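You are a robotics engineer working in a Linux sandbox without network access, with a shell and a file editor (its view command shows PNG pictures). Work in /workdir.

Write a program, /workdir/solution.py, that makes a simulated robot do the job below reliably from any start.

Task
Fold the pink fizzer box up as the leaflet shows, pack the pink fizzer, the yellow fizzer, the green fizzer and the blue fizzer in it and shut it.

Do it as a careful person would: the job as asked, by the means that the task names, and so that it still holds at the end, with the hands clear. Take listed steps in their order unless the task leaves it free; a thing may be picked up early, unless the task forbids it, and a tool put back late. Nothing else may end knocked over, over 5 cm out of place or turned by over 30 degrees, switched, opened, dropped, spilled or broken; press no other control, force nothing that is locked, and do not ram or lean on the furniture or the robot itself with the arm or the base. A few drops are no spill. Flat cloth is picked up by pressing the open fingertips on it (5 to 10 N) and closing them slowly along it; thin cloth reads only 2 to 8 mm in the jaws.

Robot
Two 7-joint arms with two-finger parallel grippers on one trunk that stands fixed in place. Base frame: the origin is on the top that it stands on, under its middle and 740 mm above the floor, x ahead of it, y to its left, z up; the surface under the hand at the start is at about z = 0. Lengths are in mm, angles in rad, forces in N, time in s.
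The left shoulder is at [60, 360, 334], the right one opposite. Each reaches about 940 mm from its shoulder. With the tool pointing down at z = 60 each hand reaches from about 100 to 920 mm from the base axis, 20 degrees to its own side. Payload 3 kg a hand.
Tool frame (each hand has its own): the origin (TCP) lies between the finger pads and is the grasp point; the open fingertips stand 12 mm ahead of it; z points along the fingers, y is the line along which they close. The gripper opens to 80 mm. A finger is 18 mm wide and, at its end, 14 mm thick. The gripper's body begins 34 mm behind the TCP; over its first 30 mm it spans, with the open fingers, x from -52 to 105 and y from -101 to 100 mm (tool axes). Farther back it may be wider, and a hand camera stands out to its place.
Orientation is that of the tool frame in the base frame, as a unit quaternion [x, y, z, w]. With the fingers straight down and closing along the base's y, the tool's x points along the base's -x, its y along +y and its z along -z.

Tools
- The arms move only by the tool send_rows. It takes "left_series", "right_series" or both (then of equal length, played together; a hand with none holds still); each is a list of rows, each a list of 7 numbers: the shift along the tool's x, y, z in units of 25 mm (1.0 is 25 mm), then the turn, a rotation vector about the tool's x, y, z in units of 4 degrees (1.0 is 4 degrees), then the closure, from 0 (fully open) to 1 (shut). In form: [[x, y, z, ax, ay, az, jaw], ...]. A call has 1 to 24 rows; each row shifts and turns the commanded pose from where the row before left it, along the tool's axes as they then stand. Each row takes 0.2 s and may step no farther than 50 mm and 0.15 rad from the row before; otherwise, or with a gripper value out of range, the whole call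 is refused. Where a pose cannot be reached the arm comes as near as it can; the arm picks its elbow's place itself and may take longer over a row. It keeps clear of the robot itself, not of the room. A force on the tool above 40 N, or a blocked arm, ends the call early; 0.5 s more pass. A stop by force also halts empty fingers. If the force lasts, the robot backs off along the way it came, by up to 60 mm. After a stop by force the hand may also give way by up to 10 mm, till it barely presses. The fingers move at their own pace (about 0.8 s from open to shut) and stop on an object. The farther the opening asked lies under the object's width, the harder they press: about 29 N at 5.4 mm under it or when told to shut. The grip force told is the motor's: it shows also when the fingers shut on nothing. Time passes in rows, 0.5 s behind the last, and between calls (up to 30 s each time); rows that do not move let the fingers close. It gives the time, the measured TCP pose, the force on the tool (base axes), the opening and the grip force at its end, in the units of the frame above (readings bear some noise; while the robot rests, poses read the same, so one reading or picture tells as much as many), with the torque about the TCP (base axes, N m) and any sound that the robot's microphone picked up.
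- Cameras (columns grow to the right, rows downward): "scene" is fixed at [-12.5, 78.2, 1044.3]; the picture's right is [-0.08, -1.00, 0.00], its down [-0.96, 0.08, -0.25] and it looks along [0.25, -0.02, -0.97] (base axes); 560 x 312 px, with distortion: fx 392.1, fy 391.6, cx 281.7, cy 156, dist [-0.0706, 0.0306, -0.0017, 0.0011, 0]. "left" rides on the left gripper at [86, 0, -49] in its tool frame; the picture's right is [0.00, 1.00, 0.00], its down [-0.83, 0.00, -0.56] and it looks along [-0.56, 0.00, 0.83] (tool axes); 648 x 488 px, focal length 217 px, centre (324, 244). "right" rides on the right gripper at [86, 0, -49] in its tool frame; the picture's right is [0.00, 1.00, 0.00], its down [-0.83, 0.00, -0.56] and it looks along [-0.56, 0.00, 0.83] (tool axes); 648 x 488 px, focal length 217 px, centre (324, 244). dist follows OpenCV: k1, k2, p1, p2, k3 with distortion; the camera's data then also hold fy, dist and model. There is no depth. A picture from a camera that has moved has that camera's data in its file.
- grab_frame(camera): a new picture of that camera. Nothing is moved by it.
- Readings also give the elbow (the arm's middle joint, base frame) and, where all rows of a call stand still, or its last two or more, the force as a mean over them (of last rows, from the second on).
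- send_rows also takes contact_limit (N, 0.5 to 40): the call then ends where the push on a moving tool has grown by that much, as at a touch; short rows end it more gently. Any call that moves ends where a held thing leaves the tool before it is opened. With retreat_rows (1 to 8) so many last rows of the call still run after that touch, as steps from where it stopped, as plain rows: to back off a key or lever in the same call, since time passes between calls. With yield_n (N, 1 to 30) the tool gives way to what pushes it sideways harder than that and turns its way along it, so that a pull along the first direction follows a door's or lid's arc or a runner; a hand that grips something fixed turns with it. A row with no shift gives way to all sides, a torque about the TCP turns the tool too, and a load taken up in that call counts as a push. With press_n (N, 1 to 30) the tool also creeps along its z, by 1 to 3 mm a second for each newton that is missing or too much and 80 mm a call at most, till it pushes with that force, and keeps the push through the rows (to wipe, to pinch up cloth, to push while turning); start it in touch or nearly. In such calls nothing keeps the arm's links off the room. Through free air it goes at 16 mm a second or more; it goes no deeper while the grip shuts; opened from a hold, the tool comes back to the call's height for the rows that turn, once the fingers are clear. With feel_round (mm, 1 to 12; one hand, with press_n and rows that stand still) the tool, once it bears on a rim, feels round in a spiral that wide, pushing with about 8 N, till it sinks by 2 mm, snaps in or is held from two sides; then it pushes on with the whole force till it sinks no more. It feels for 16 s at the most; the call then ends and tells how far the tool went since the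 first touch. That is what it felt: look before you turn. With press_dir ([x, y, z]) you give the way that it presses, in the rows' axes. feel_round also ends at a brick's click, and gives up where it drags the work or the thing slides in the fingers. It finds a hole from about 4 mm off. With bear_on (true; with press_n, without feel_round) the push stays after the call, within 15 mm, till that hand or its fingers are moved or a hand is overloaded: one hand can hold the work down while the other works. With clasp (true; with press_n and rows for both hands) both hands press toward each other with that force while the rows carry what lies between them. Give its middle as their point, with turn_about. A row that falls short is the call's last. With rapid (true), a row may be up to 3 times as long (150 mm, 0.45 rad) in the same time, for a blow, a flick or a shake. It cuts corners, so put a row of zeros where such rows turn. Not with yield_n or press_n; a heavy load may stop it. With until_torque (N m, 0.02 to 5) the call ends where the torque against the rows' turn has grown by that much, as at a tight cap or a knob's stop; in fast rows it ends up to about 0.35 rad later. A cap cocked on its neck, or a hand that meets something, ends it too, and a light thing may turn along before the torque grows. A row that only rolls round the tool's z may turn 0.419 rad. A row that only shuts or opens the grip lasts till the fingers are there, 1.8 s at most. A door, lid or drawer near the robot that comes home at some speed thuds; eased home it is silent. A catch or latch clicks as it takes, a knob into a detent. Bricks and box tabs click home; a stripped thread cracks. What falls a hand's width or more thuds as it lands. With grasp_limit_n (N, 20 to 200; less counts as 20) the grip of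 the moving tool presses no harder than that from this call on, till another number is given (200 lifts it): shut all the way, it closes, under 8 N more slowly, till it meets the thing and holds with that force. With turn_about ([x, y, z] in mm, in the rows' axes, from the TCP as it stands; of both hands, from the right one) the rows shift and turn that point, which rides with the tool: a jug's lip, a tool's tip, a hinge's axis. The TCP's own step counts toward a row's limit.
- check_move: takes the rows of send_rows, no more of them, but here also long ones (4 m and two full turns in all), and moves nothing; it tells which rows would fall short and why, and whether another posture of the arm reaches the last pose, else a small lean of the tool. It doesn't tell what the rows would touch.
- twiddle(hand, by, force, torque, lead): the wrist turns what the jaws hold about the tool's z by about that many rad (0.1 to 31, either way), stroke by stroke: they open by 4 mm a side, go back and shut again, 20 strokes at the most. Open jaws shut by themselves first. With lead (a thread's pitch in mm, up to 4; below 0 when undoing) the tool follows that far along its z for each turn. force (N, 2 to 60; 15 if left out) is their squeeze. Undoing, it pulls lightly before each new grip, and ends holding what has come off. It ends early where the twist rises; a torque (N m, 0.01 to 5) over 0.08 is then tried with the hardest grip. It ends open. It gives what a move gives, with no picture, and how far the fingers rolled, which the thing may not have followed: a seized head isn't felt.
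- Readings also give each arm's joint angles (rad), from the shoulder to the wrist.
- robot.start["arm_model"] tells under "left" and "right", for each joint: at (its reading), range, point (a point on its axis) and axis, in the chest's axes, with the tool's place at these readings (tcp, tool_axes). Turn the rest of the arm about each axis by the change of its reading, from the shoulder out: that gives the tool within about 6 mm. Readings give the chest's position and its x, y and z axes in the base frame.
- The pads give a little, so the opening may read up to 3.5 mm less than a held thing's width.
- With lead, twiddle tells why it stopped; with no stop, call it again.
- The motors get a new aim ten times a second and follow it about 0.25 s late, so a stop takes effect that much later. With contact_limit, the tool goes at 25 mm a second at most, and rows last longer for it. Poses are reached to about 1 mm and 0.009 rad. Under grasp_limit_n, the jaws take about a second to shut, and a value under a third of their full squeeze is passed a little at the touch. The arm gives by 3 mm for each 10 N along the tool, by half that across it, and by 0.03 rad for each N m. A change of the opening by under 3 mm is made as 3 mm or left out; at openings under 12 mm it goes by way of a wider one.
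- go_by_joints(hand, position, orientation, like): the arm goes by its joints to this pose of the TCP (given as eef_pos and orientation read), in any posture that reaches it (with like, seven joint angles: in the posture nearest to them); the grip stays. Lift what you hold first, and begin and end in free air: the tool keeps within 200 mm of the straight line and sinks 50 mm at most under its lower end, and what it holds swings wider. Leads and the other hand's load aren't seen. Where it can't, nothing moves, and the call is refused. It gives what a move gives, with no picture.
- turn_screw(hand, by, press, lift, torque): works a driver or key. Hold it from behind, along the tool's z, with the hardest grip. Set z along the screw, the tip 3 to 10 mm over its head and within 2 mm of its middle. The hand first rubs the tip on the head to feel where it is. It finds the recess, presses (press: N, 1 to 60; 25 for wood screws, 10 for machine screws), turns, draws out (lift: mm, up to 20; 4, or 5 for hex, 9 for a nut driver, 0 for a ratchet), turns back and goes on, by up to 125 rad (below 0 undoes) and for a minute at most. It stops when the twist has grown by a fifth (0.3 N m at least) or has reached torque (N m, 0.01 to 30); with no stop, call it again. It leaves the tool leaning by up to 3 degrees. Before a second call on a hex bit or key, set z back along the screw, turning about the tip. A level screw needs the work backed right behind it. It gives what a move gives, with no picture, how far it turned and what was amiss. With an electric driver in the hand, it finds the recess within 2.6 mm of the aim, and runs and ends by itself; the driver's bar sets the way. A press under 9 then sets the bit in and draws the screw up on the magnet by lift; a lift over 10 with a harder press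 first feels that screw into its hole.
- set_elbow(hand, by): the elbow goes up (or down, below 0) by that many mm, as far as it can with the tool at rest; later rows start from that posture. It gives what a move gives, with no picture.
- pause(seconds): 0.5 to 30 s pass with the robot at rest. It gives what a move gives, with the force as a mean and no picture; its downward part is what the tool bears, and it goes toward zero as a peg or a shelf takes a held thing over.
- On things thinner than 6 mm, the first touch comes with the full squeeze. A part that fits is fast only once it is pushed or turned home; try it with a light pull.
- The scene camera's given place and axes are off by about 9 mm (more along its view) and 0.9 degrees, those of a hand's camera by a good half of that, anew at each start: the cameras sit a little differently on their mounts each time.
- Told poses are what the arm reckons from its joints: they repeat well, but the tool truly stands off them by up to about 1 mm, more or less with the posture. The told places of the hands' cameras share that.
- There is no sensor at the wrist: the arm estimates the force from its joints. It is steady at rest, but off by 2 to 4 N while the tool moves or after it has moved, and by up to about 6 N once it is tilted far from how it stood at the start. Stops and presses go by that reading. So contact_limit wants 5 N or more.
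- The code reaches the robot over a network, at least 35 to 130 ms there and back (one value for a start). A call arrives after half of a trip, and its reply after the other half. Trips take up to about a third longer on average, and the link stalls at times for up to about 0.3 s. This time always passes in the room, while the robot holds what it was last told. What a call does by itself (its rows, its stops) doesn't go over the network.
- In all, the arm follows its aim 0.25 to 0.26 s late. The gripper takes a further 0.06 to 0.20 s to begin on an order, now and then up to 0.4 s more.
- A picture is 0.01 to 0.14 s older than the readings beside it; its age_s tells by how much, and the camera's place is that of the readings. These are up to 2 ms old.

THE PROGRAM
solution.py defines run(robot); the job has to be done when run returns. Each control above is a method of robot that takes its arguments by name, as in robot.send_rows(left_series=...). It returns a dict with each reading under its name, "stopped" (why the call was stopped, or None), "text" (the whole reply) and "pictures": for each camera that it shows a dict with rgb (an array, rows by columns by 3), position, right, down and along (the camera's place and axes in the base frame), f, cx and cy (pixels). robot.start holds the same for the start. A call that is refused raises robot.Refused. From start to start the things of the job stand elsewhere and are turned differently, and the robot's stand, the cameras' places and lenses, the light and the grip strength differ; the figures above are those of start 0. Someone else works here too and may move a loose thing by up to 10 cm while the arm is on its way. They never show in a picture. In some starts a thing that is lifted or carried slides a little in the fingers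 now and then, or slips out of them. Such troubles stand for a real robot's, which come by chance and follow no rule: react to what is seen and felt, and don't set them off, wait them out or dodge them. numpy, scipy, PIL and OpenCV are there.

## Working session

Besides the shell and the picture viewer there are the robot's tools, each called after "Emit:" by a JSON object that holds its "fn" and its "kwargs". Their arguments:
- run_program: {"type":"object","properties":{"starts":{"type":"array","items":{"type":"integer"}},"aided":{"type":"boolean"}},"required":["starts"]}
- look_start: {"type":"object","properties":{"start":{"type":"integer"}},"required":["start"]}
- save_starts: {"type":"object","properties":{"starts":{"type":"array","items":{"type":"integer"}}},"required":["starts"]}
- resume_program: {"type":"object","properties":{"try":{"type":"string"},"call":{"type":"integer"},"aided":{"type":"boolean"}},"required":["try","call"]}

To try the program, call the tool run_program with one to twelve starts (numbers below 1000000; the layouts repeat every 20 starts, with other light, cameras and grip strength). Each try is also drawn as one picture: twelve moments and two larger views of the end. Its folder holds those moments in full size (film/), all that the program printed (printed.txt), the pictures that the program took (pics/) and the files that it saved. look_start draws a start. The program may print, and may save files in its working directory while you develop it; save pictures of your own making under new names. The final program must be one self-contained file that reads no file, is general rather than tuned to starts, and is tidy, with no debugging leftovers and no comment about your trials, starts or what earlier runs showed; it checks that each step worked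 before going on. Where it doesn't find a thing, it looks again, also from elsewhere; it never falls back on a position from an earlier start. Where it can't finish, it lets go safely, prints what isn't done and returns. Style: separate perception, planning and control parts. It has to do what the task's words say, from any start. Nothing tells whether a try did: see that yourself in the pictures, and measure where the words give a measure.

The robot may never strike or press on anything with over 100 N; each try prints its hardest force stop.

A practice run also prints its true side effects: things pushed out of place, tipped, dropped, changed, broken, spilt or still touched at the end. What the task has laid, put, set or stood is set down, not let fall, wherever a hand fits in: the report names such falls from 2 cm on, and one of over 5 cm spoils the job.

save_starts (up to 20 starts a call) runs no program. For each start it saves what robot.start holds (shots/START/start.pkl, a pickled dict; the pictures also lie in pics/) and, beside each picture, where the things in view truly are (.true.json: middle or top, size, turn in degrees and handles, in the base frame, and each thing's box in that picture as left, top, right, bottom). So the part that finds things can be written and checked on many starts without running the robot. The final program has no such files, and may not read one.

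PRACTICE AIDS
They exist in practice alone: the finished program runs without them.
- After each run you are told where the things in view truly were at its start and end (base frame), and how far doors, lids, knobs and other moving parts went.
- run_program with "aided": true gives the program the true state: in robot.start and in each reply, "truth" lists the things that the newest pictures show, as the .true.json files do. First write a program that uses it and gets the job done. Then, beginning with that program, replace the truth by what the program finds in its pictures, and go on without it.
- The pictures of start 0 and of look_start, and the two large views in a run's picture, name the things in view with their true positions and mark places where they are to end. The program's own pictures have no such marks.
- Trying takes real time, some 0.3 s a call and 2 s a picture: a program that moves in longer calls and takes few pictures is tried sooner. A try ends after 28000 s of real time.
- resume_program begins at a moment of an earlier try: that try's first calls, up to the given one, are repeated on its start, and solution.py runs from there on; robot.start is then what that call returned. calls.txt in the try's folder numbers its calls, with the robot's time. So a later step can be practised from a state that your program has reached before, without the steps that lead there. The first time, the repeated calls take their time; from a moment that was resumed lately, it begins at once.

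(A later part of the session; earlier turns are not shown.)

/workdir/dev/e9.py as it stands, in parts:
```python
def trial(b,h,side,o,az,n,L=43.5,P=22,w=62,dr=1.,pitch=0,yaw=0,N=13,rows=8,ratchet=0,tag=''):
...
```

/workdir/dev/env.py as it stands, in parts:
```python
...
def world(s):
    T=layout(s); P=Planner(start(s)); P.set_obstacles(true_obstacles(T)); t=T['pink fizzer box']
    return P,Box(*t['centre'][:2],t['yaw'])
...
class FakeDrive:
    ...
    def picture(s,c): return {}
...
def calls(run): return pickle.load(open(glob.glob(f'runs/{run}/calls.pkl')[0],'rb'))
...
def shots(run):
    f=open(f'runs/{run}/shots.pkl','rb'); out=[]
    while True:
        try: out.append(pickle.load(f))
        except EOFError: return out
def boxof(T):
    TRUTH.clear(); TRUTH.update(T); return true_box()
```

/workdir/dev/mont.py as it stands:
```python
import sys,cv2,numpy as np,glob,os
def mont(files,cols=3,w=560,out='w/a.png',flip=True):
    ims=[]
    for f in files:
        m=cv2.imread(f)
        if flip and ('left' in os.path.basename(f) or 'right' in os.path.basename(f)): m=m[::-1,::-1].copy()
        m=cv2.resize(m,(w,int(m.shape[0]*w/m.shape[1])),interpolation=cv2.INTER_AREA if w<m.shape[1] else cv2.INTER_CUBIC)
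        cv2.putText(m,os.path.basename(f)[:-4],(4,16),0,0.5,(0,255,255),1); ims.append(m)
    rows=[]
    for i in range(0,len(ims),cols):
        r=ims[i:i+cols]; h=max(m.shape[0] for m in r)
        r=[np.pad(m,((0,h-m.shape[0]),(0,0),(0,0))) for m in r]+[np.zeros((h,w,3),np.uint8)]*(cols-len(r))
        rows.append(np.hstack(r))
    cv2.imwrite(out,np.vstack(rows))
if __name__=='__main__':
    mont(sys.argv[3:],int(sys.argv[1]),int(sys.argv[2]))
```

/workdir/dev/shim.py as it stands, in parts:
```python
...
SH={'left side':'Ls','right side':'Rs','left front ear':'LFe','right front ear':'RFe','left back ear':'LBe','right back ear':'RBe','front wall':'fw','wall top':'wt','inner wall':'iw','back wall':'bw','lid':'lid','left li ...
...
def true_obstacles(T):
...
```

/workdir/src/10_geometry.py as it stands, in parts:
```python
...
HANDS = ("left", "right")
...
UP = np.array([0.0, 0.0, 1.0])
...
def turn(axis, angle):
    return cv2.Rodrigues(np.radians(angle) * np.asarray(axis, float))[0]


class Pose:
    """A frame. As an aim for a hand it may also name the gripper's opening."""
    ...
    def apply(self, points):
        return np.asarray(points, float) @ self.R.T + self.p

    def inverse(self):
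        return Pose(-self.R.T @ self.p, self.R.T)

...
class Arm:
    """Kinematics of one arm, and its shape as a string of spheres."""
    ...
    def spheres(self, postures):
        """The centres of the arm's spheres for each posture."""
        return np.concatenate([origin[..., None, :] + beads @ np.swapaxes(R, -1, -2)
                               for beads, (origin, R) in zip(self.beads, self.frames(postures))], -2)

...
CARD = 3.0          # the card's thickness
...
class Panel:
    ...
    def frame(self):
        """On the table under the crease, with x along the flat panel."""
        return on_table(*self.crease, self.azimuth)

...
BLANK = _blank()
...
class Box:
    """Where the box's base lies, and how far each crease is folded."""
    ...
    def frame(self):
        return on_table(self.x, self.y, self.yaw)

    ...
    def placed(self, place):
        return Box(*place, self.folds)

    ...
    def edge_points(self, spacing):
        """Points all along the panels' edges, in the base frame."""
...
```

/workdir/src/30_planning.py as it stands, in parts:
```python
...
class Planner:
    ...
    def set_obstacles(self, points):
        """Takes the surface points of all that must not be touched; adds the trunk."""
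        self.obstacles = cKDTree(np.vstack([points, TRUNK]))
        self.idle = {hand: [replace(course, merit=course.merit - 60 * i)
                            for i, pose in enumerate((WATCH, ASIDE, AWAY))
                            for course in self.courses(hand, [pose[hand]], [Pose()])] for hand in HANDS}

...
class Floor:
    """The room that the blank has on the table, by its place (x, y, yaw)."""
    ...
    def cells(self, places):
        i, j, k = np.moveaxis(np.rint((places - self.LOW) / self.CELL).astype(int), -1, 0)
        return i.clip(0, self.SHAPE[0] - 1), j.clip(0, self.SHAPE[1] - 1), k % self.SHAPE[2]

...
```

```bash
cd /workdir && sed -n 1,32p runs/103_start6/log.txt | cut -c1-170; cat > dev/t.py <<'E'
from env import *
S=shots('103_start6')
for s in S[:18]: print(s['tag'][:20],s['reading']['time_s'],'fizzer box leaflet' in s['seen'],s['truth']['fizzer box leaflet']['centre'])
P,b=world(6)
C=calls('103_start6')
L=[l.split() for l in open('runs/103_start6/calls.txt')]; L=[l for l in L if l[0].isdigit() and int(l[0])>0 and 'grab' not in ' '.join(l)]
for i in range(1,48):
    for h in HANDS:
        sp=P.arms[h].spheres(np.linspace(C[i-1][2][h],C[i][2][h],12)); d=P.obstacles.query(sp)[0]-Arm.RADII
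        if d.min()<45 and abs(C[i-1][2][h]-C[i][2][h]).max()>.05: a=np.unravel_index(d.argmin(),d.shape); print(L[i][:3],C[i][0],h,'%.0f'%d.min(),*a,sp[a].round())
E
python3 dev/t.py
```

```text
   gap 252 l m0.68 room inf r m0.65 room inf
   gap 129 l m0.59 room inf r m0.53 room inf
   gap 185 l m0.35 room inf r m0.29 room inf
look t=23 n=17 box=234,-74,2/157/0
   slide 2 10 to [ 323.7 -193.6  179.3] in 2 tested 1
== shoving the blank to where the arms have room 2.2s [-113.4  -11.5   11.6]
   cast lc
   gap 128 l m0.59 room 25 r m0.46 room inf
  shoved l[-50.6  90.8   3.2] w80 F[1 0 1] box=341,-103,2/171/0
look t=49 n=31
== folding the right side up 0.1s 
   cast lc rc
   gap 53 l m0.61 room 84 r m0.71 room 46
  push -25 3.3 l[28.5  0.9  0.9] w80 F[27  1  8] box=355,-108,2/171/0
  up l[23.3  0.7 22. ] w80 F[19  1 10] Rs=30 box=355,-107,2/171/0
  up l[18.5  0.8 28.7] w80 F[16 -1 12] Rs=42
  prised Rs=17 box=342,-106,2/172/0
  fold l[19.2 -0.2 26.6] w41 F[6 1 2] r[88.2 -0.8  1.4] w49 F[ 9 -2  1] Rs=53 box=347,-108,2/172/0
look t=99 n=57 Rs=24 box=345,-107,2/172/0
== folding the left side up 0.0s 
   cast rc lc
   gap 56 l m0.49 room 36 r m0.51 room 77
  push -33 0.0 r[21.5 -0.7  2. ] w80 F[28  0  2] Rs=30 Ls=2 box=324,-105,2/172/0
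  up r[15.  -0.8 21.5] w80 F[22 -1  5] Ls=29 box=323,-105,2/172/0
  up r[11.4 -0.8 27.6] w80 F[19 -3  7] Ls=38
  prised Rs=23 Ls=15 box=339,-109,2/171/0
  fold r[-27.9  -0.3  22.4] w40 F[2 1 3] l[88.2 -0.4  3.6] w50 F[3 1 4] Ls=136 LBe=-2 box=335,-110,2/170/0
look t=159 n=85 Ls=80 box=338,-109,2/171/0
== folding the right side up 0.1s 
   cast lc+ ra
   gap 94 l m0.77 room 78 r m0.65 room 36
  fold l[-29.1   1.9  24.8] w40 F[ 2 -1 11] r[13.1 -0.4  4.4] w60 F[ 3 -1 -3] Rs=142 RFe=-12 RBe=-12 box=342,-110,4/171/2
survey 5.5 True [547.0, 188.0, 133.0]
survey 5.5 True [547.0, 188.0, 133.0]
survey 11.1 True [547.0, 188.0, 133.0]
survey 11.1 True [547.0, 188.0, 133.0]
survey 16.8 True [547.0, 188.0, 133.0]
survey 16.8 True [547.0, 188.0, 133.0]
look 22.7 True [547.0, 188.0, 133.0]
look 22.7 True [547.0, 188.0, 133.0]
hover shoving the bl 31.9 False [547.0, 188.0, 133.0]
look 49.0 True [547.0, 188.0, 133.0]
look 49.0 True [547.0, 188.0, 133.0]
hover folding the ri 57.4 False [547.0, 188.0, 133.0]
hover folding the ri 57.4 False [547.0, 188.0, 133.0]
look 98.7 True [551.0, 189.0, 133.0]
look 98.7 True [551.0, 189.0, 133.0]
hover folding the le 104.3 False [551.0, 189.0, 133.0]
hover folding the le 104.3 False [551.0, 189.0, 133.0]
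look 159.4 True [551.0, 189.0, 133.0]
['20', '31.9', 's'] rows left 25 11 18 [ 54.  -7. 292.]
['22', '33.2', 's'] rows left 25 0 18 [ 54.  -7. 292.]
['24', '40.1', 's'] rows left 32 0 18 [ 77.  -1. 219.]
['37', '59.0', 's'] rows right 43 8 40 [526. -93.  96.]
['51', '89.5', 's'] rows right 40 0 40 [512. -92.  65.]
['52', '90.4', 's'] rows right 42 1 40 [523. -93.  82.]
['53', '92.3', 's'] rows right 44 0 40 [523. -93. 127.]
['60', '104.3', 's'] rows left 36 11 32 [ 94. -71. 150.]
['63', '105.9', 's'] rows left 20 11 32 [ 95. -72.  91.]
['64', '108.5', 's'] rows left 20 0 32 [ 95. -72.  91.]
```

```bash
cd /workdir && cat > dev/t.py <<'E'
from env import *
S=shots('103_start6'); P,b=world(6); b=boxof(S[-1]['truth']); P.set_obstacles(true_obstacles(TRUTH)); print(b.place,{SH[k]:round(v) for k,v in b.folds.items()})
fl=Floor(P.obstacles.data,b); print(fl.room[fl.cells(b.place)])
print([(k,v['centre']) for k,v in TRUTH.items() if 'size' in v and not k.startswith('pink fizzer box')])
E
python3 dev/t.py
```

```text
[ 321. -116. -178.] {'fw': 89, 'wt': 84, 'iw': 94, 'bw': 40, 'lid': 10, 'fl': 62, 'Rs': 90, 'RFe': 90, 'RBe': 89, 'Rw': 91, 'Ls': 90, 'LFe': 90, 'LBe': 88, 'Lw': 89}
20.0
[('pink fizzer', [291.0, -146.0, 12.0]), ('yellow fizzer', [353.0, -144.0, 12.0]), ('green fizzer', [291.0, -95.0, 12.0]), ('blue fizzer', [350.0, -94.0, 12.0]), ('fizzer box leaflet', [551.0, 189.0, 133.0]), ('fizzer tray', [270.0, 294.0, 6.0])]
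```

```bash
cd /workdir && grep -A7 "packing the" runs/103_start6/log.txt | grep -v "^--" | cut -c1-150;  grep -A5 "packing the [yg]" runs/103_start4/log.txt | grep -v "^--" | cut -c1-150; cat > dev/t.py <<'E'
from env import *
S=shots('103_start6')
k=0
for s in S:
    if s['tag'].startswith('spot'): cv2.imwrite('w/s%d.png'%k,cv2.imdecode(s['pic']['rgb'],1)[::-1,::-1,::-1]); k+=1; print(s['tag'],s['truth']['fizzer tray']['centre'],s['truth']['fizzer tray']['yaw'],np.round(s['pic']['along'],2))
E
python3 dev/t.py; python3 dev/mont.py 2 648 w/s[0-3].png
```

```text
== packing the pink fizzer 0.1s 
   cast ra
   gap 67 l m0.66 room inf r m0.65 room 48
  down r[323.3 290.    9.5] w58 F[ 0  0 -1]
  gripped r[323.4 290.    9.3] w43 F[ 0  0 -1]
  over r[ 291.  -144.5   32.8] w43 F[ 1 -1  1]
  set r[ 291.8 -145.     7.4] w43 F[1 0 2] box=321,-116,1/-178/0
look t=837 n=456 box=321,-116,2/-178/0
== packing the yellow fizzer 0.1s 
   cast ra
   gap 53 l m0.71 room inf r m0.68 room 35
  down r[263.3 337.9   9. ] w58 F[ 1 -2 -3]
  gripped r[263.6 337.7   9. ] w43 F[ 1 -2 -3]
  over r[ 351.9 -143.3   32.2] w43 F[-1  0 -1]
  set r[ 352.2 -142.8    7.6] w43 F[-3 -2  8] box=321,-116,1/-178/0
look t=873 n=476 box=321,-116,2/-178/0
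== packing the green fizzer 0.1s 
   cast ra
   gap 57 l m0.40 room inf r m1.13 room 66
  down r[275. 231.  11.] w58 F[-2 -2  5]
  gripped r[275.2 232.   11.2] w43 F[-1 -1  3]
  over r[290.7 -94.7  32.9] w43 F[ 0 -2  0]
  set r[290.2 -94.7   9.9] w43 F[ 1 -1  1] box=321,-116,1/-178/0
look t=906 n=495 box=321,-116,2/-178/0
== packing the blue fizzer 0.1s 
   cast ra
   gap 60 l m0.71 room inf r m0.72 room 38
  down r[216.5 287.2   8.4] w58 F[ 0  0 -1]
  gripped r[217.1 287.1   8.8] w43 F[-1  0 -2]
  over r[349.7 -92.9  32.6] w43 F[ 0 -1 -2]
  set r[350.6 -92.7   7.2] w43 F[-2 -1  6] box=321,-116,1/-178/0
look t=942 n=515 box=321,-116,2/-178/0
== packing the yellow fizzer 0.0s 
   cast ra
   gap 76 l m0.68 room inf r m0.79 room 66
  down r[241.7 254.7  10.8] w58 F[ 0 -1  4]
  gripped r[241.6 255.2  10.8] w43 F[-1 -1  4]
  over r[ 358.4 -156.8   32.7] w43 F[0 1 0]
== packing the green fizzer 0.1s 
   cast ra
   gap 72 l m0.66 room inf r m1.02 room 66
  down r[350.4 243.9  10.6] w58 F[ 1 -1  3]
  gripped r[350.9 244.1  10.8] w43 F[ 0 -1  2]
  over r[ 417.3 -170.1   32.3] w43 F[ 0  0 -1]
spot pink [269.0, 284.0, 6.0] 141.0 [-0.6  0.  -0.8]
spot yellow [270.0, 285.0, 6.0] 141.0 [-0.   0.6 -0.8]
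spot green [270.0, 285.0, 6.0] 141.0 [-0.6  0.  -0.8]
spot blue [270.0, 293.0, 6.0] 141.0 [-0.5 -0.1 -0.8]
```

View /workdir/w/a.png

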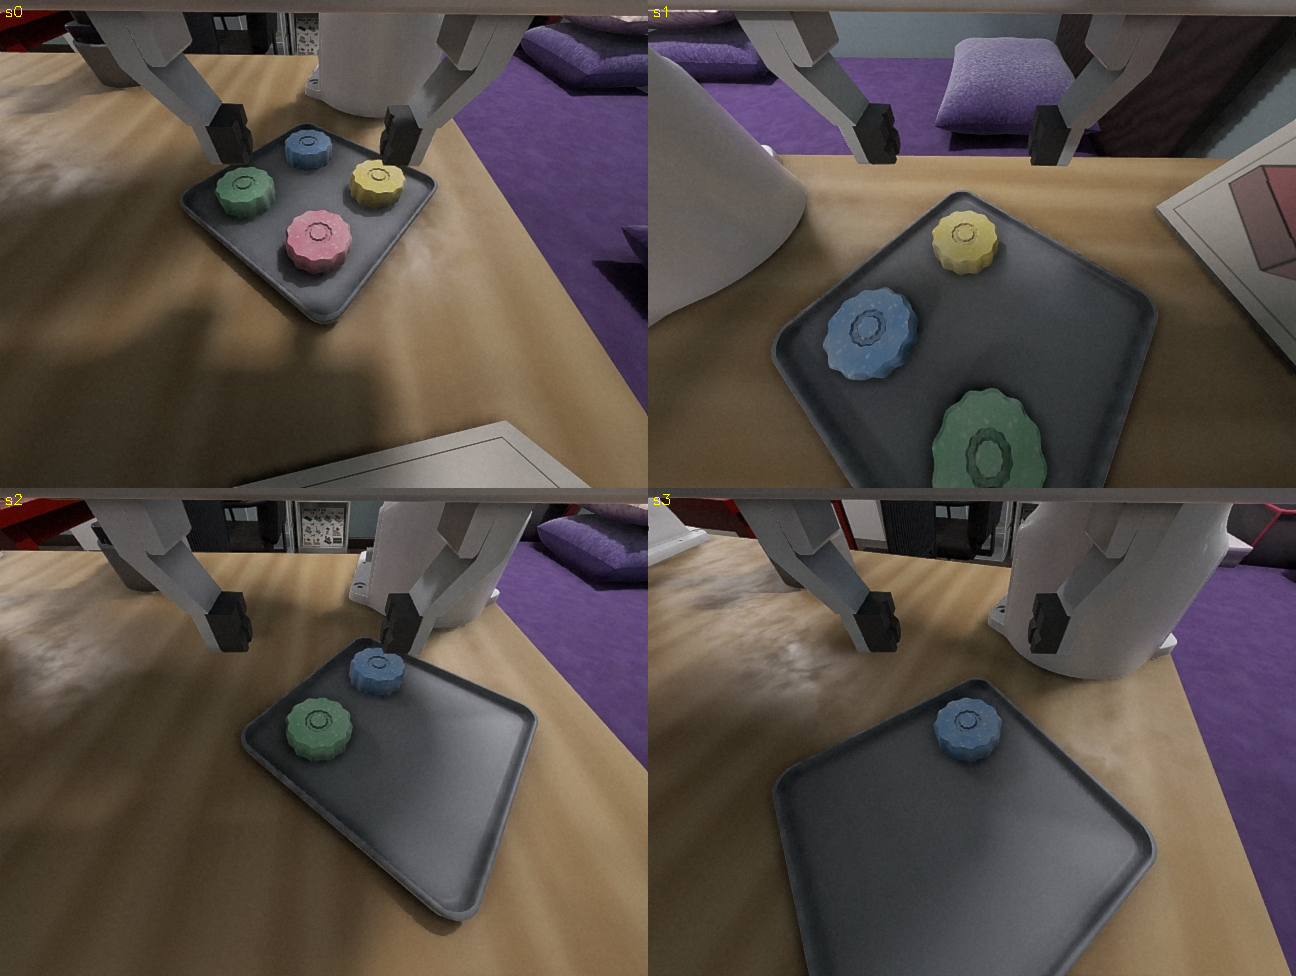

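```bash
cd /workdir && ls runs | tail -12; cat >> dev/env.py <<'E'
def rgb(s): return cv2.imdecode(s['pic']['rgb'],1)
def sheet(ims,cols,w,labels=None,out='w/a.png'):
    ims=[cv2.resize(np.ascontiguousarray(m if m.ndim==3 else np.dstack([m]*3)),(w,int(m.shape[0]*w/m.shape[1])),interpolation=cv2.INTER_AREA if w<m.shape[1] else cv2.INTER_CUBIC) for m in ims]
    for m,l in zip(ims,labels or []): cv2.putText(m,str(l),(4,14),0,0.45,(255,255,0),1)
    ims+=[0*ims[0]]*(-len(ims)%cols)
    cv2.imwrite(out,np.vstack([np.hstack(ims[i:i+cols]) for i in range(0,len(ims),cols)])[...,::-1])
E
cat > dev/t.py <<'E'
from env import *
S=[s for s in shots('103_start3') if s['tag']=='look']
idx=[0,5,9,11,18,28]
sheet([rgb(S[2*i+k]) for j in (0,3) for k in (0,1) for i in idx[j:j+3] if 2*i+k<len(S)],3,500); print(len(S))
E
python3 dev/t.py
```

```text
100_start13
101_start13
102_start20
102_start21
102_start25
102_start29
102_start34
102_start35
103_start3
103_start4
103_start5
103_start6
56
```

View /workdir/w/a.png

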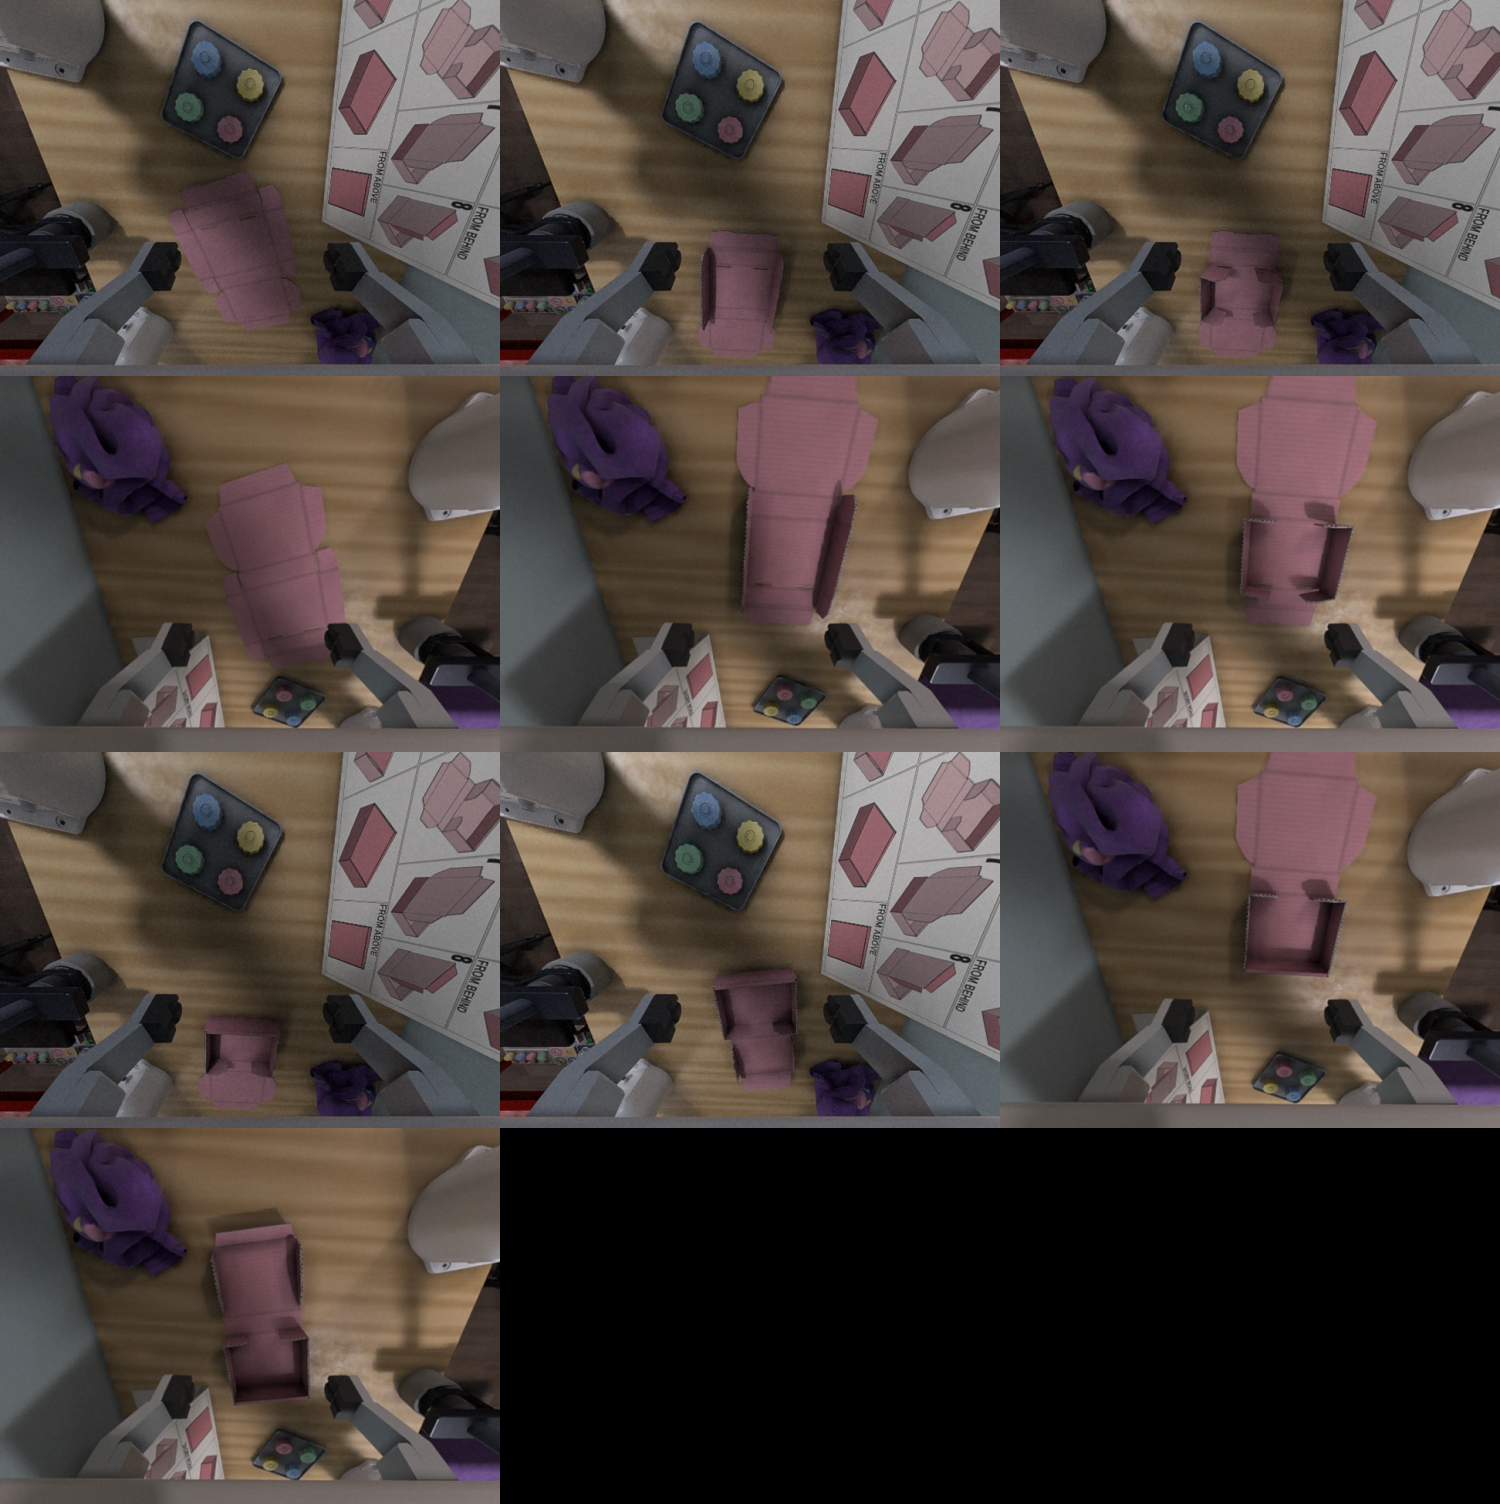

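```bash
cd /workdir && cat >> dev/env.py <<'E'
def proj(pic,P):
    d=np.asarray(P,float)-pic['position']; z=d@pic['along']; return np.stack([d@pic['right'],d@pic['down']],-1)/z[...,None]*pic['f']+(pic['cx'],pic['cy'])
def crop(s,im=None,size=500,m=12):
    p=proj(s['pic'],boxof(s['truth']).edge_points(20)).clip(0,(648,488)); c=(p.min(0)+p.max(0))/2; h=np.ptp(p,axis=0).max()/2+m
    k=size/2/h; M=np.array([[k,0,size/2-k*c[0]],[0,k,size/2-k*c[1]]])
    return cv2.warpAffine(rgb(s) if im is None else im,M,(size,size),flags=cv2.INTER_CUBIC),M
E
cat > dev/t.py <<'E'
from env import *
ims=[]
for r,idx in(('103_start3',[9,18,27]),('103_start6',[10,19,24])):
    S=[s for s in shots(r) if s['tag']=='look']
    ims+=[crop(S[2*i+k])[0] for k in (0,1) for i in idx]
sheet(ims,3,420)
E
python3 dev/t.py
```

```text
(no output)
```

View /workdir/w/a.png

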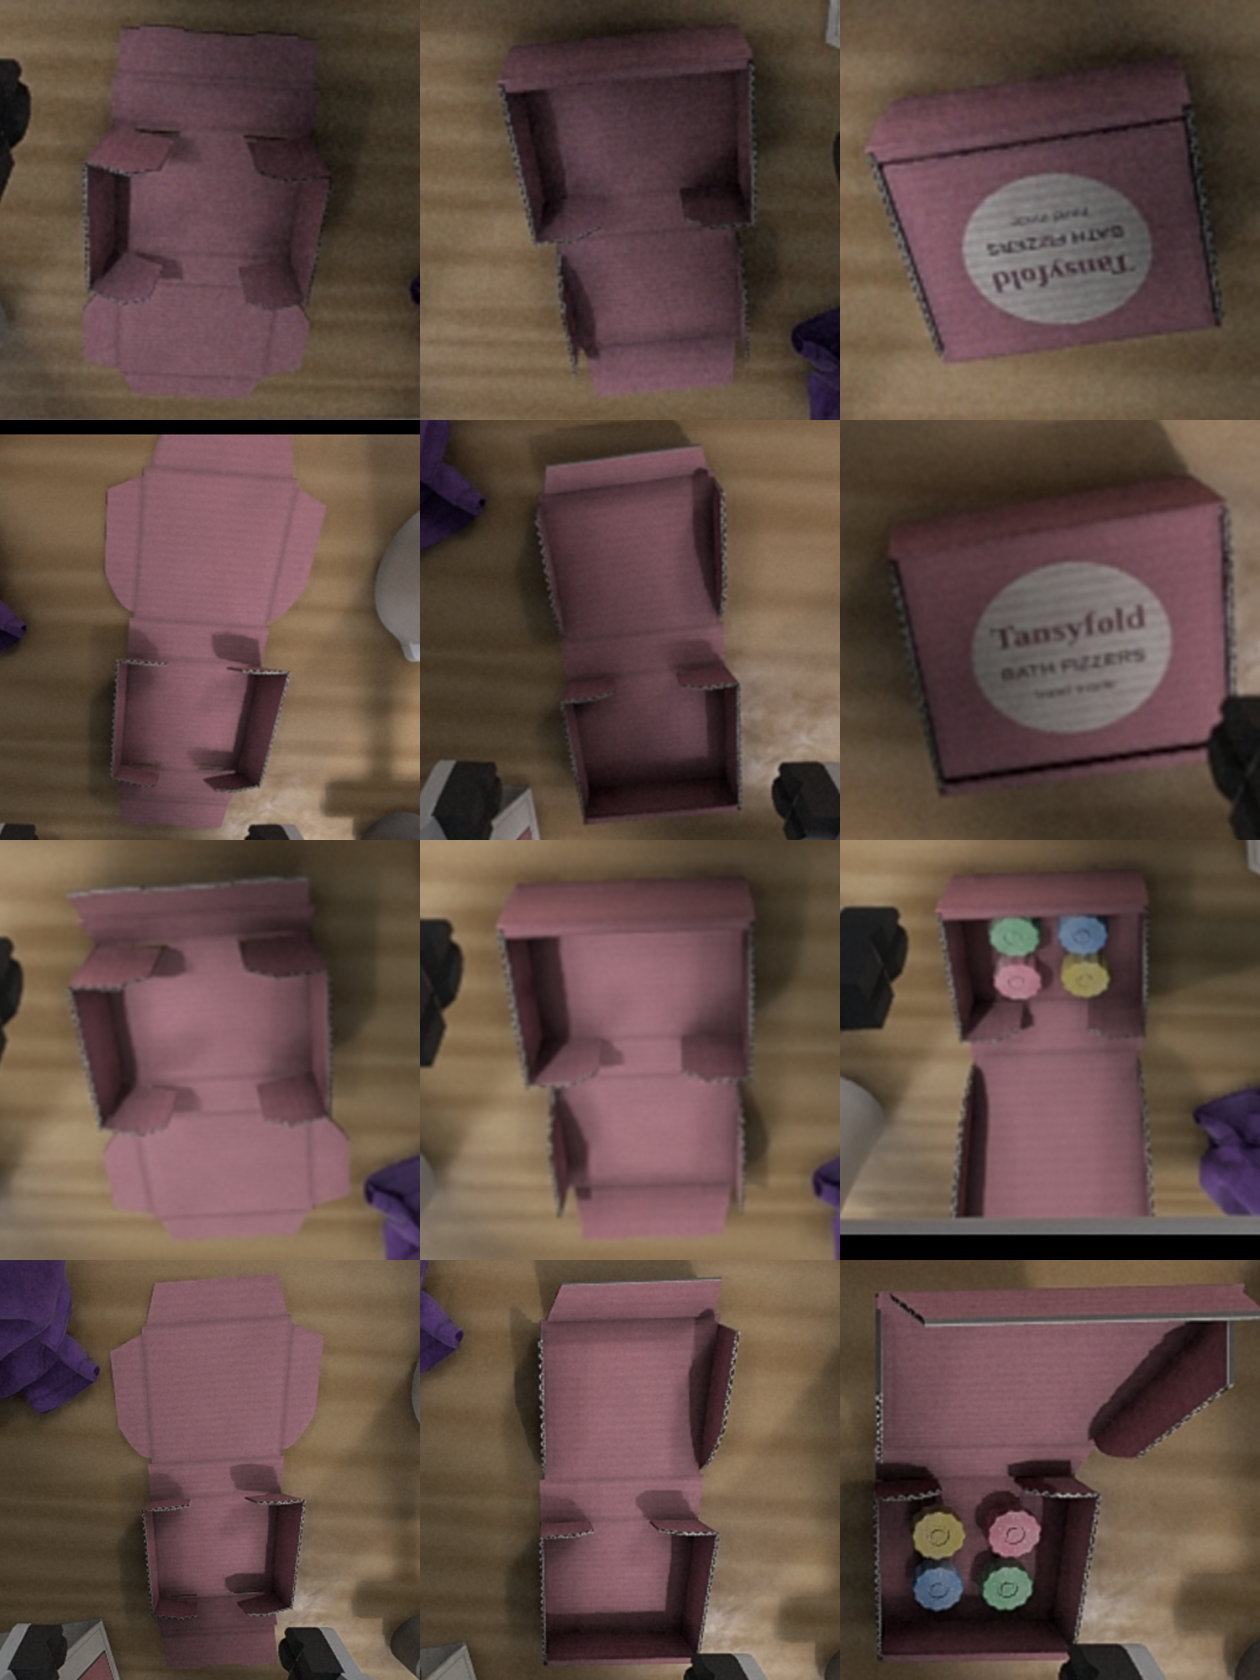

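```bash
cd /workdir && cat > dev/t.py <<'E'
from env import *
def pk(im):
    m=cv2.GaussianBlur(im.astype(np.float32),(0,0),.6)
    return (m@np.array([.58,-1,.42],np.float32))/(m.mean(2)+6)
ims=[]
for r,idx in(('103_start3',[9,18,27]),('103_start6',[10,19,24])):
    S=[s for s in shots(r) if s['tag']=='look']
    ims+=[crop(S[2*i+k],(pk(rgb(S[2*i+k]))*450+30).clip(0,255).astype(np.uint8))[0] for k in (0,1) for i in idx]
sheet(ims,4,330)
for r in sorted(glob.glob('runs/10[23]*')):
    S=shots(r[5:]); o=[]
    for s in S[:8:3]+S[7:8]:
        b=boxof(s['truth']); m=cv2.blur(rgb(s),(5,5)).astype(float)
        def col(P):
            p=proj(s['pic'],b.frame.apply(P)).astype(int); p=p[(p>0).all(1)&(p<(647,470)).all(1)]; return np.median(m[p[:,1],p[:,0]],0).astype(int)
        o.append('%s p%s w%s'%(s['hand'][0],col([(x,y,3) for x in range(-60,61,20) for y in range(-140,250,20)]),col([(x,y,0) for x in (-140,140) for y in range(-100,250,10)])))
    print(r[9:],*o)
E
python3 dev/t.py
```

```text
start20 l p[166 120 131] w[89 75 55] r p[138  99 107] w[81 68 51] l p[162 117 127] w[95 79 60] r p[128  92  99] w[79 67 51]
start21 l p[117  81  81] w[103  83  54] r p[116  79  79] w[98 81 54] l p[125  87  87] w[72 59 40] r p[124  86  85] w[103  84  58]
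start25 l p[137  95  98] w[121 106  74] r p[135  92  94] w[114  90  63] l p[128  89  92] w[87 76 57] r p[121  83  87] w[106  84  59]
start29 l p[112  81  89] w[105  92  71] r p[114  79  82] w[107  86  63] l p[118  85  93] w[99 91 73] r p[125  87  91] w[113  91  66]
start34 l p[104  71  74] w[99 78 54] r p[96 65 67] w[109  87  60] l p[110  75  79] w[92 73 51] r p[94 63 65] w[87 69 49]
start35 l p[80 54 53] w[104  79  50] r p[80 52 51] w[99 75 49] l p[78 52 51] w[101  78  50] r p[81 53 52] w[100  84  54]
start3 l p[81 58 65] w[101  80  62] r p[97 69 74] w[109  87  63] l p[88 63 71] w[82 68 50] r p[98 68 75] w[96 77 58]
start4 l p[129  95 103] w[108  92  67] r p[117  82  88] w[112  91  66] l p[130  95 104] w[87 69 62] r p[113  78  84] w[100  81  59]
start5 l p[138  98 108] w[119 107  80] r p[142  98 104] w[118  92  69] l p[145 105 115] w[117 108  78] r p[146  99 107] w[119  94  71]
start6 l p[146 105 113] w[143 118  88] r p[122  86  93] w[109  91  66] l p[141 101 109] w[133 114  89] r p[126  89  97] w[118  97  72]
```

View /workdir/w/a.png

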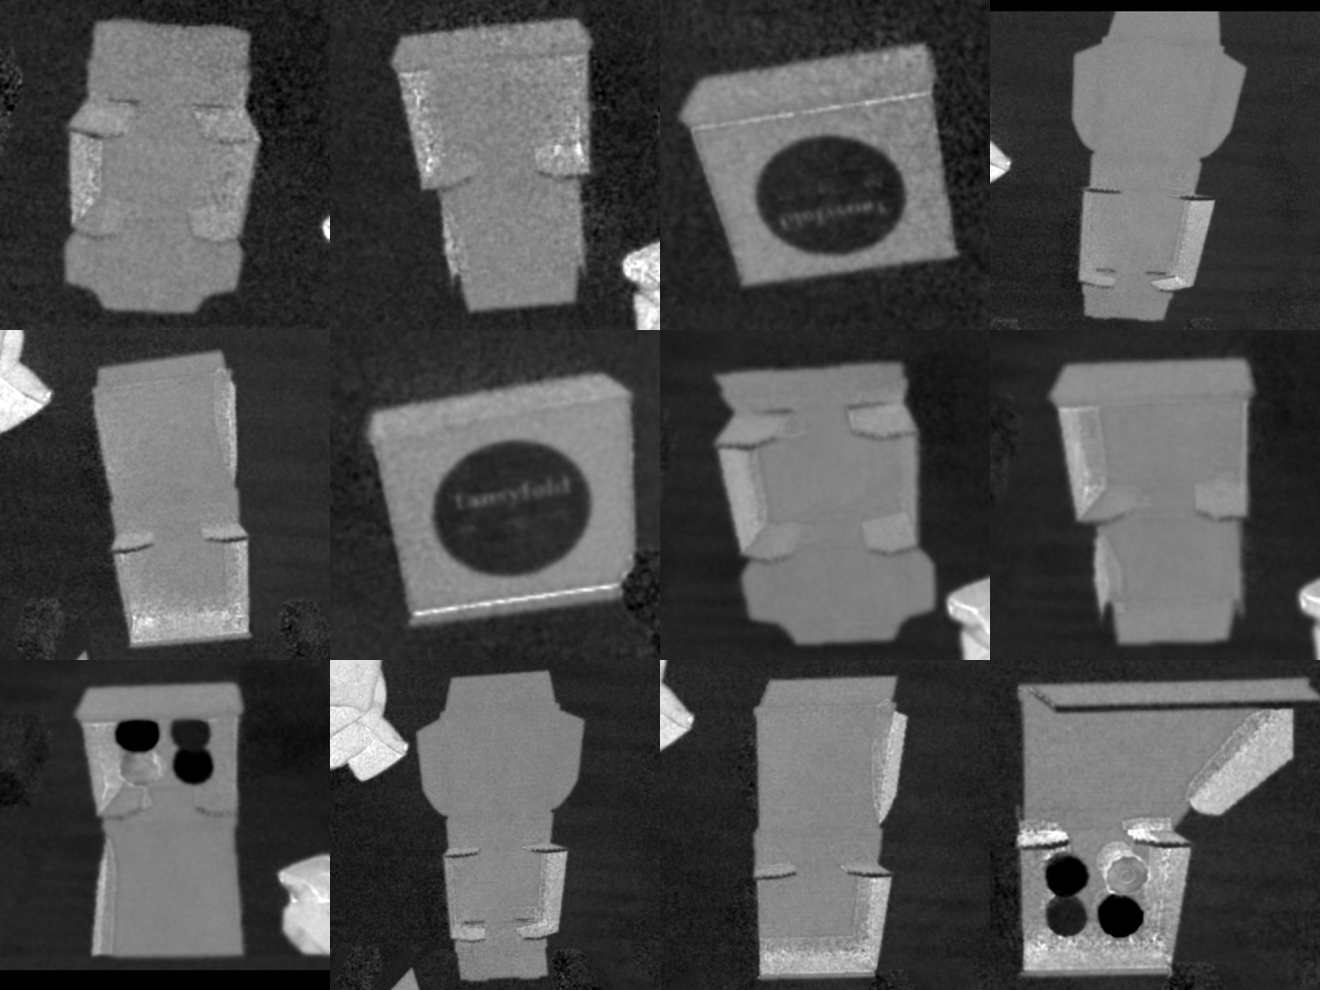

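```bash
cd /workdir && cat > src/20_perception.py <<'E'
# ======================================================================================
# Perception: the box, the fizzers and what stands around them, from the hands' cameras
# ======================================================================================

PINK = np.float32([0.58, -1.0, 0.42])       # weighs a tint so that both grey and wood give zero
WARM = np.float32([1.0, 0.0, -1.0])


def blurred(image, sigma):
    return cv2.GaussianBlur(image.astype(np.float32), (0, 0), sigma)


def disc(radius):
    return cv2.getStructuringElement(cv2.MORPH_ELLIPSE, (2 * radius + 1,) * 2)


def mount_from(error):
    """A camera's true frame within its told one, from a shift and a rotation vector."""
    return Pose(error[:3], turn(error[3:], 1.0))


class View:
    """A picture, sorted into the table's wood, the box's card and other things."""

    def __init__(self, hand, picture, mount):
        self.hand, self.focus, self.centre = hand, picture["f"], np.array([picture["cx"], picture["cy"]])
        self.told = Pose(picture["position"], np.transpose([picture[axis] for axis in ("right", "down", "along")]))
        self.camera = self.told @ mount
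        self.rgb = blurred(picture["rgb"], 0.6)
        tint = self.rgb / (self.rgb.mean(2, keepdims=True) + 6)
        pink, warm = blurred(tint @ PINK, 1.2), blurred(tint @ WARM, 1.2)
        wood = (abs(pink) < 0.1) & (warm > 0.27)
        card = (pink >= 0.1) & (pink < 0.75) & (warm > 0.05)
        self.other = cv2.dilate(cv2.erode(np.uint8(~wood & ~card), disc(3)), disc(6))
        self.wood = np.float32(wood & (warm > 0.7 * np.median(np.r_[warm[wood], 0.5])))
        self.pink = tint @ PINK - np.median(np.r_[pink[wood], 0])

    def project(self, points):
        local = self.camera.inverse().apply(points)
        return local[..., :2] / np.maximum(local[..., 2:], 5) * self.focus + self.centre

    def sample(self, image, grid, outside=0.0):
        """What an image of this view holds at a grid of points."""
        return cv2.remap(image, self.project(grid).astype(np.float32), None, cv2.INTER_LINEAR,
                         borderValue=(outside,) * 3)


def _faces():
    """Each face of each panel: the panel's index, six corners, the normal, and whether it is pink."""
    faces = []
    for index, panel in enumerate(BLANK.values()):
        low, high = (np.pad(panel.outline, ((0, 0), (0, 1)), constant_values=z) for z in (0, CARD))
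        hinges = [panel] + [other for other in BLANK.values() if BLANK.get(other.parent) is panel]
        sides = [(low, -UP, True), (high, UP, True)]
        for i in range(len(low)):
            normal = np.cross(low[i] - low[i - 1], UP)
            creased = any(abs(hinge.frame.inverse().apply(low[[i - 1, i]])[:, 0]).max() < 1 for hinge in hinges)
            sides.append((np.array([low[i - 1], low[i], high[i], high[i - 1]]),
                          normal / np.linalg.norm(normal), creased))
        faces += [(index, np.pad(corners, ((0, 6 - len(corners)), (0, 0)), "edge"), normal, pink)
                  for corners, normal, pink in sides]
    return [np.array(column) for column in zip(*faces)]


class Patch:
    """The part of a view around the box, to be compared with drawings of the box."""

    PANELS, CORNERS, NORMALS, COATED = _faces()

    def __init__(self, view, box, grain):
        """`grain` is the size in mm that a pixel should at least have on the box."""
        points = np.vstack([box.edge_points(60), Box(*box.place).edge_points(60)])
        pixels, size = view.project(points), view.pink.shape[::-1]
        self.low = (pixels.min(0) - 30).clip(0, np.subtract(size, 40)).astype(int)
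        high = (pixels.max(0) + 30).clip(self.low + 40, size).astype(int)
        zoom = min(1, np.linalg.norm(points - view.camera.p, axis=1).min() / view.focus / grain)
        self.view, self.size = view, np.rint((high - self.low) * zoom).astype(int)
        self.zoom = self.size / (high - self.low)
        pink, other = (cv2.resize(np.float32(image[self.low[1]:high[1], self.low[0]:high[0]]), self.size,
                                  interpolation=cv2.INTER_AREA) for image in (view.pink, view.other))
        self.known = other < 0.5
        level = np.median(np.r_[pink[self.known & (pink > 0.14)], 0.25])
        self.pink = blurred((pink / level).clip(-0.3, 1.5), 0.6)

    @classmethod
    def faces(cls, box):
        """The corners, normals and shades of the box's faces, the lowest first."""
        placements = box.placements().values()
        R = np.array([placement.R for placement in placements])[cls.PANELS]
        corners = (cls.CORNERS @ np.swapaxes(R, 1, 2)
                   + np.array([placement.p for placement in placements])[cls.PANELS, None])
        normals = (R @ cls.NORMALS[..., None])[..., 0]
        shades = np.where(cls.COATED, 130 - 30 * normals[:, 2] ** 2, 20)
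        order = np.argsort(corners[..., 2].min(1) + corners[..., 2].max(1))
        return corners[order], normals[order], shades[order]

    def drawing(self, faces):
        corners, normals, shades = faces
        facing = ((self.view.camera.p - corners[:, 0]) * normals).sum(1) > 0
        pixels = (self.view.project(corners[facing]) - self.low + 0.5) * 3 * self.zoom - 0.5
        canvas = np.zeros(3 * self.size[::-1], np.uint8)
        for polygon, shade in zip(np.rint(16 * pixels).astype(np.int32), shades[facing]):
            cv2.fillConvexPoly(canvas, polygon, shade, shift=4)
        return blurred(cv2.blur(canvas, (3, 3))[1::3, 1::3], 1.0) / 100

    def misfit(self, faces):
        return (self.drawing(faces) - self.pink)[self.known]


def misfit(patches, box):
    faces = Patch.faces(box)
    return np.concatenate([patch.misfit(faces) for patch in patches])


def descend(residuals, values, steps, rounds):
    """Gauss-Newton descent with differences over these steps."""
    errors = residuals(values)
    for sign in (-1) ** np.arange(rounds):
        slopes = np.array([sign * (residuals(values + sign * step) - errors) for step in np.diag(steps)])
        move = -steps * np.linalg.solve(slopes @ slopes.T + 0.01 * np.eye(len(steps)), slopes @ errors)
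        trials = [(values + part * move, residuals(values + part * move)) for part in (0.5, 1, 2, 4)]
        values, errors = min([(values, errors)] + trials, key=lambda trial: trial[1] @ trial[1])
    return values


def calibrate(views, box):
    """Fits the cameras' mounts and the blank's place to views from several sides."""
    spread = np.tile([3.0] * 3 + [0.35] * 3, 2)

    def residuals(values):
        for view in views:
            view.camera = view.told @ mount_from(values[3:].reshape(2, 6)[HANDS.index(view.hand)])
        return np.r_[misfit(patches, box.placed(values[:3])), np.float32(3 * values[3:] / spread)]

    values = np.r_[box.place, 0 * spread]
    for grain, rounds in ((6, 5), (3, 3), (1.5, 4)):
        patches = [Patch(view, box.placed(values[:3]), grain) for view in views]
        values = descend(residuals, values, grain * np.r_[0.6, 0.6, 0.2, np.tile([0.6] * 3 + [0.1] * 3, 2)], rounds)
    return box.placed(values[:3]), dict(zip(HANDS, map(mount_from, values[3:].reshape(2, 6))))


E
cat > dev/t.py <<'E'
from env import *
acc=[];N=[]
for r in sorted(glob.glob('runs/10[23]*')):
    S=shots(r[5:])[:8]; b0=boxof(S[-1]['truth']); t=time.time()
    V=[View(s['hand'],{**s['pic'],'rgb':rgb(s)},Pose()) for s in S]
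    b,M=calibrate(V,b0.placed(b0.place+(6,-5,2)))
    print(r[9:],'%.1fs'%(time.time()-t),b.place-b0.place,*['%s %s'%(m.p,np.degrees(Rotation.from_matrix(m.R).as_rotvec())) for m in M.values()])
    X,Y=np.meshgrid(np.arange(-150,150,.5),np.arange(310,-190,-.5)); G=b.frame.apply(np.dstack([X,Y,0*X+3]))
    for v in V:
        w=1-v.sample(np.float32(v.other),G,1); acc.append(v.sample(np.float32(v.pink),G)*w); N.append(w)
m=(np.sum(acc,0)/np.sum(N,0)*800).clip(0,255).astype(np.uint8); np.save('w/mos.npy',m)
m=cv2.resize(np.dstack([m]*3),None,fx=1.5,fy=1.5)
for p in BLANK.values(): cv2.polylines(m,[np.int32((p.outline*(1,-1)+(150,310))*3*16)],True,(255,0,0),1,cv2.LINE_AA,4)
cv2.imwrite('w/a.png',np.rot90(m[...,::-1]))
E
python3 dev/t.py
```

```text
start20 2.0s [-0.9  0.5  0.2] [-1.8 -2.1 -6.2] [ 0.  -0.4  0.1] [ 1.8 -0.3 -6.4] [ 0.  -0.1  0.2]
start21 2.2s [-0.8  0.4  0.4] [-0.3  1.5 -0.9] [-0.1  0.   0.5] [-2.7 -0.7 -3.8] [ 0.1 -0.3 -0.2]
start25 1.7s [-0.6  0.2 -0.1] [ 0.4  1.4 -4.8] [-0.3  0.2  0.5] [ 0.4  1.3 -3.2] [-0.2  0.   0.1]
start29 1.6s [ 0.1 -0.1  0.2] [ 5.5 -1.7 -0.5] [ 0.1  0.2 -0.7] [ 1.4 -2.2 -3.4] [ 0.4  0.3 -0.4]
start34 1.5s [-0.3  0.6  0. ] [-0.8  1.8  0.3] [-0.2 -0.5 -0.1] [-0.1  1.8 -6.5] [-0.3  0.  -0.2]
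start35 1.8s [1.8 0.  0.1] [4.1 1.4 4. ] [-0.2  0.2  0.1] [-3.6 -2.1 -6.3] [0.2 0.2 0.5]
start3 1.4s [-0.8 -1.8  0.2] [-1.1  3.5  5.7] [-0.   0.4 -0.3] [-5.  -1.7 -3.6] [ 0.4 -0.3  0. ]
start4 1.5s [-0.4 -0.9 -0.2] [-2.2  1.1  5.9] [ 0.  -0.7  0.2] [-1.1 -1.7  0.1] [-0.2  0.1  0.1]
start5 1.9s [-0.2  0.2 -0.2] [3.2 0.4 1.7] [-0.   0.3 -0.4] [-2.3 -2.4  7.3] [ 0.1 -0.1 -0.2]
start6 1.4s [-2.9 -0.1  0.4] [ 1.2 -3.3 -0.4] [0.2 0.2 0.2] [-1.9 -1.   1.3] [ 0.  -0.1 -0.6]
```

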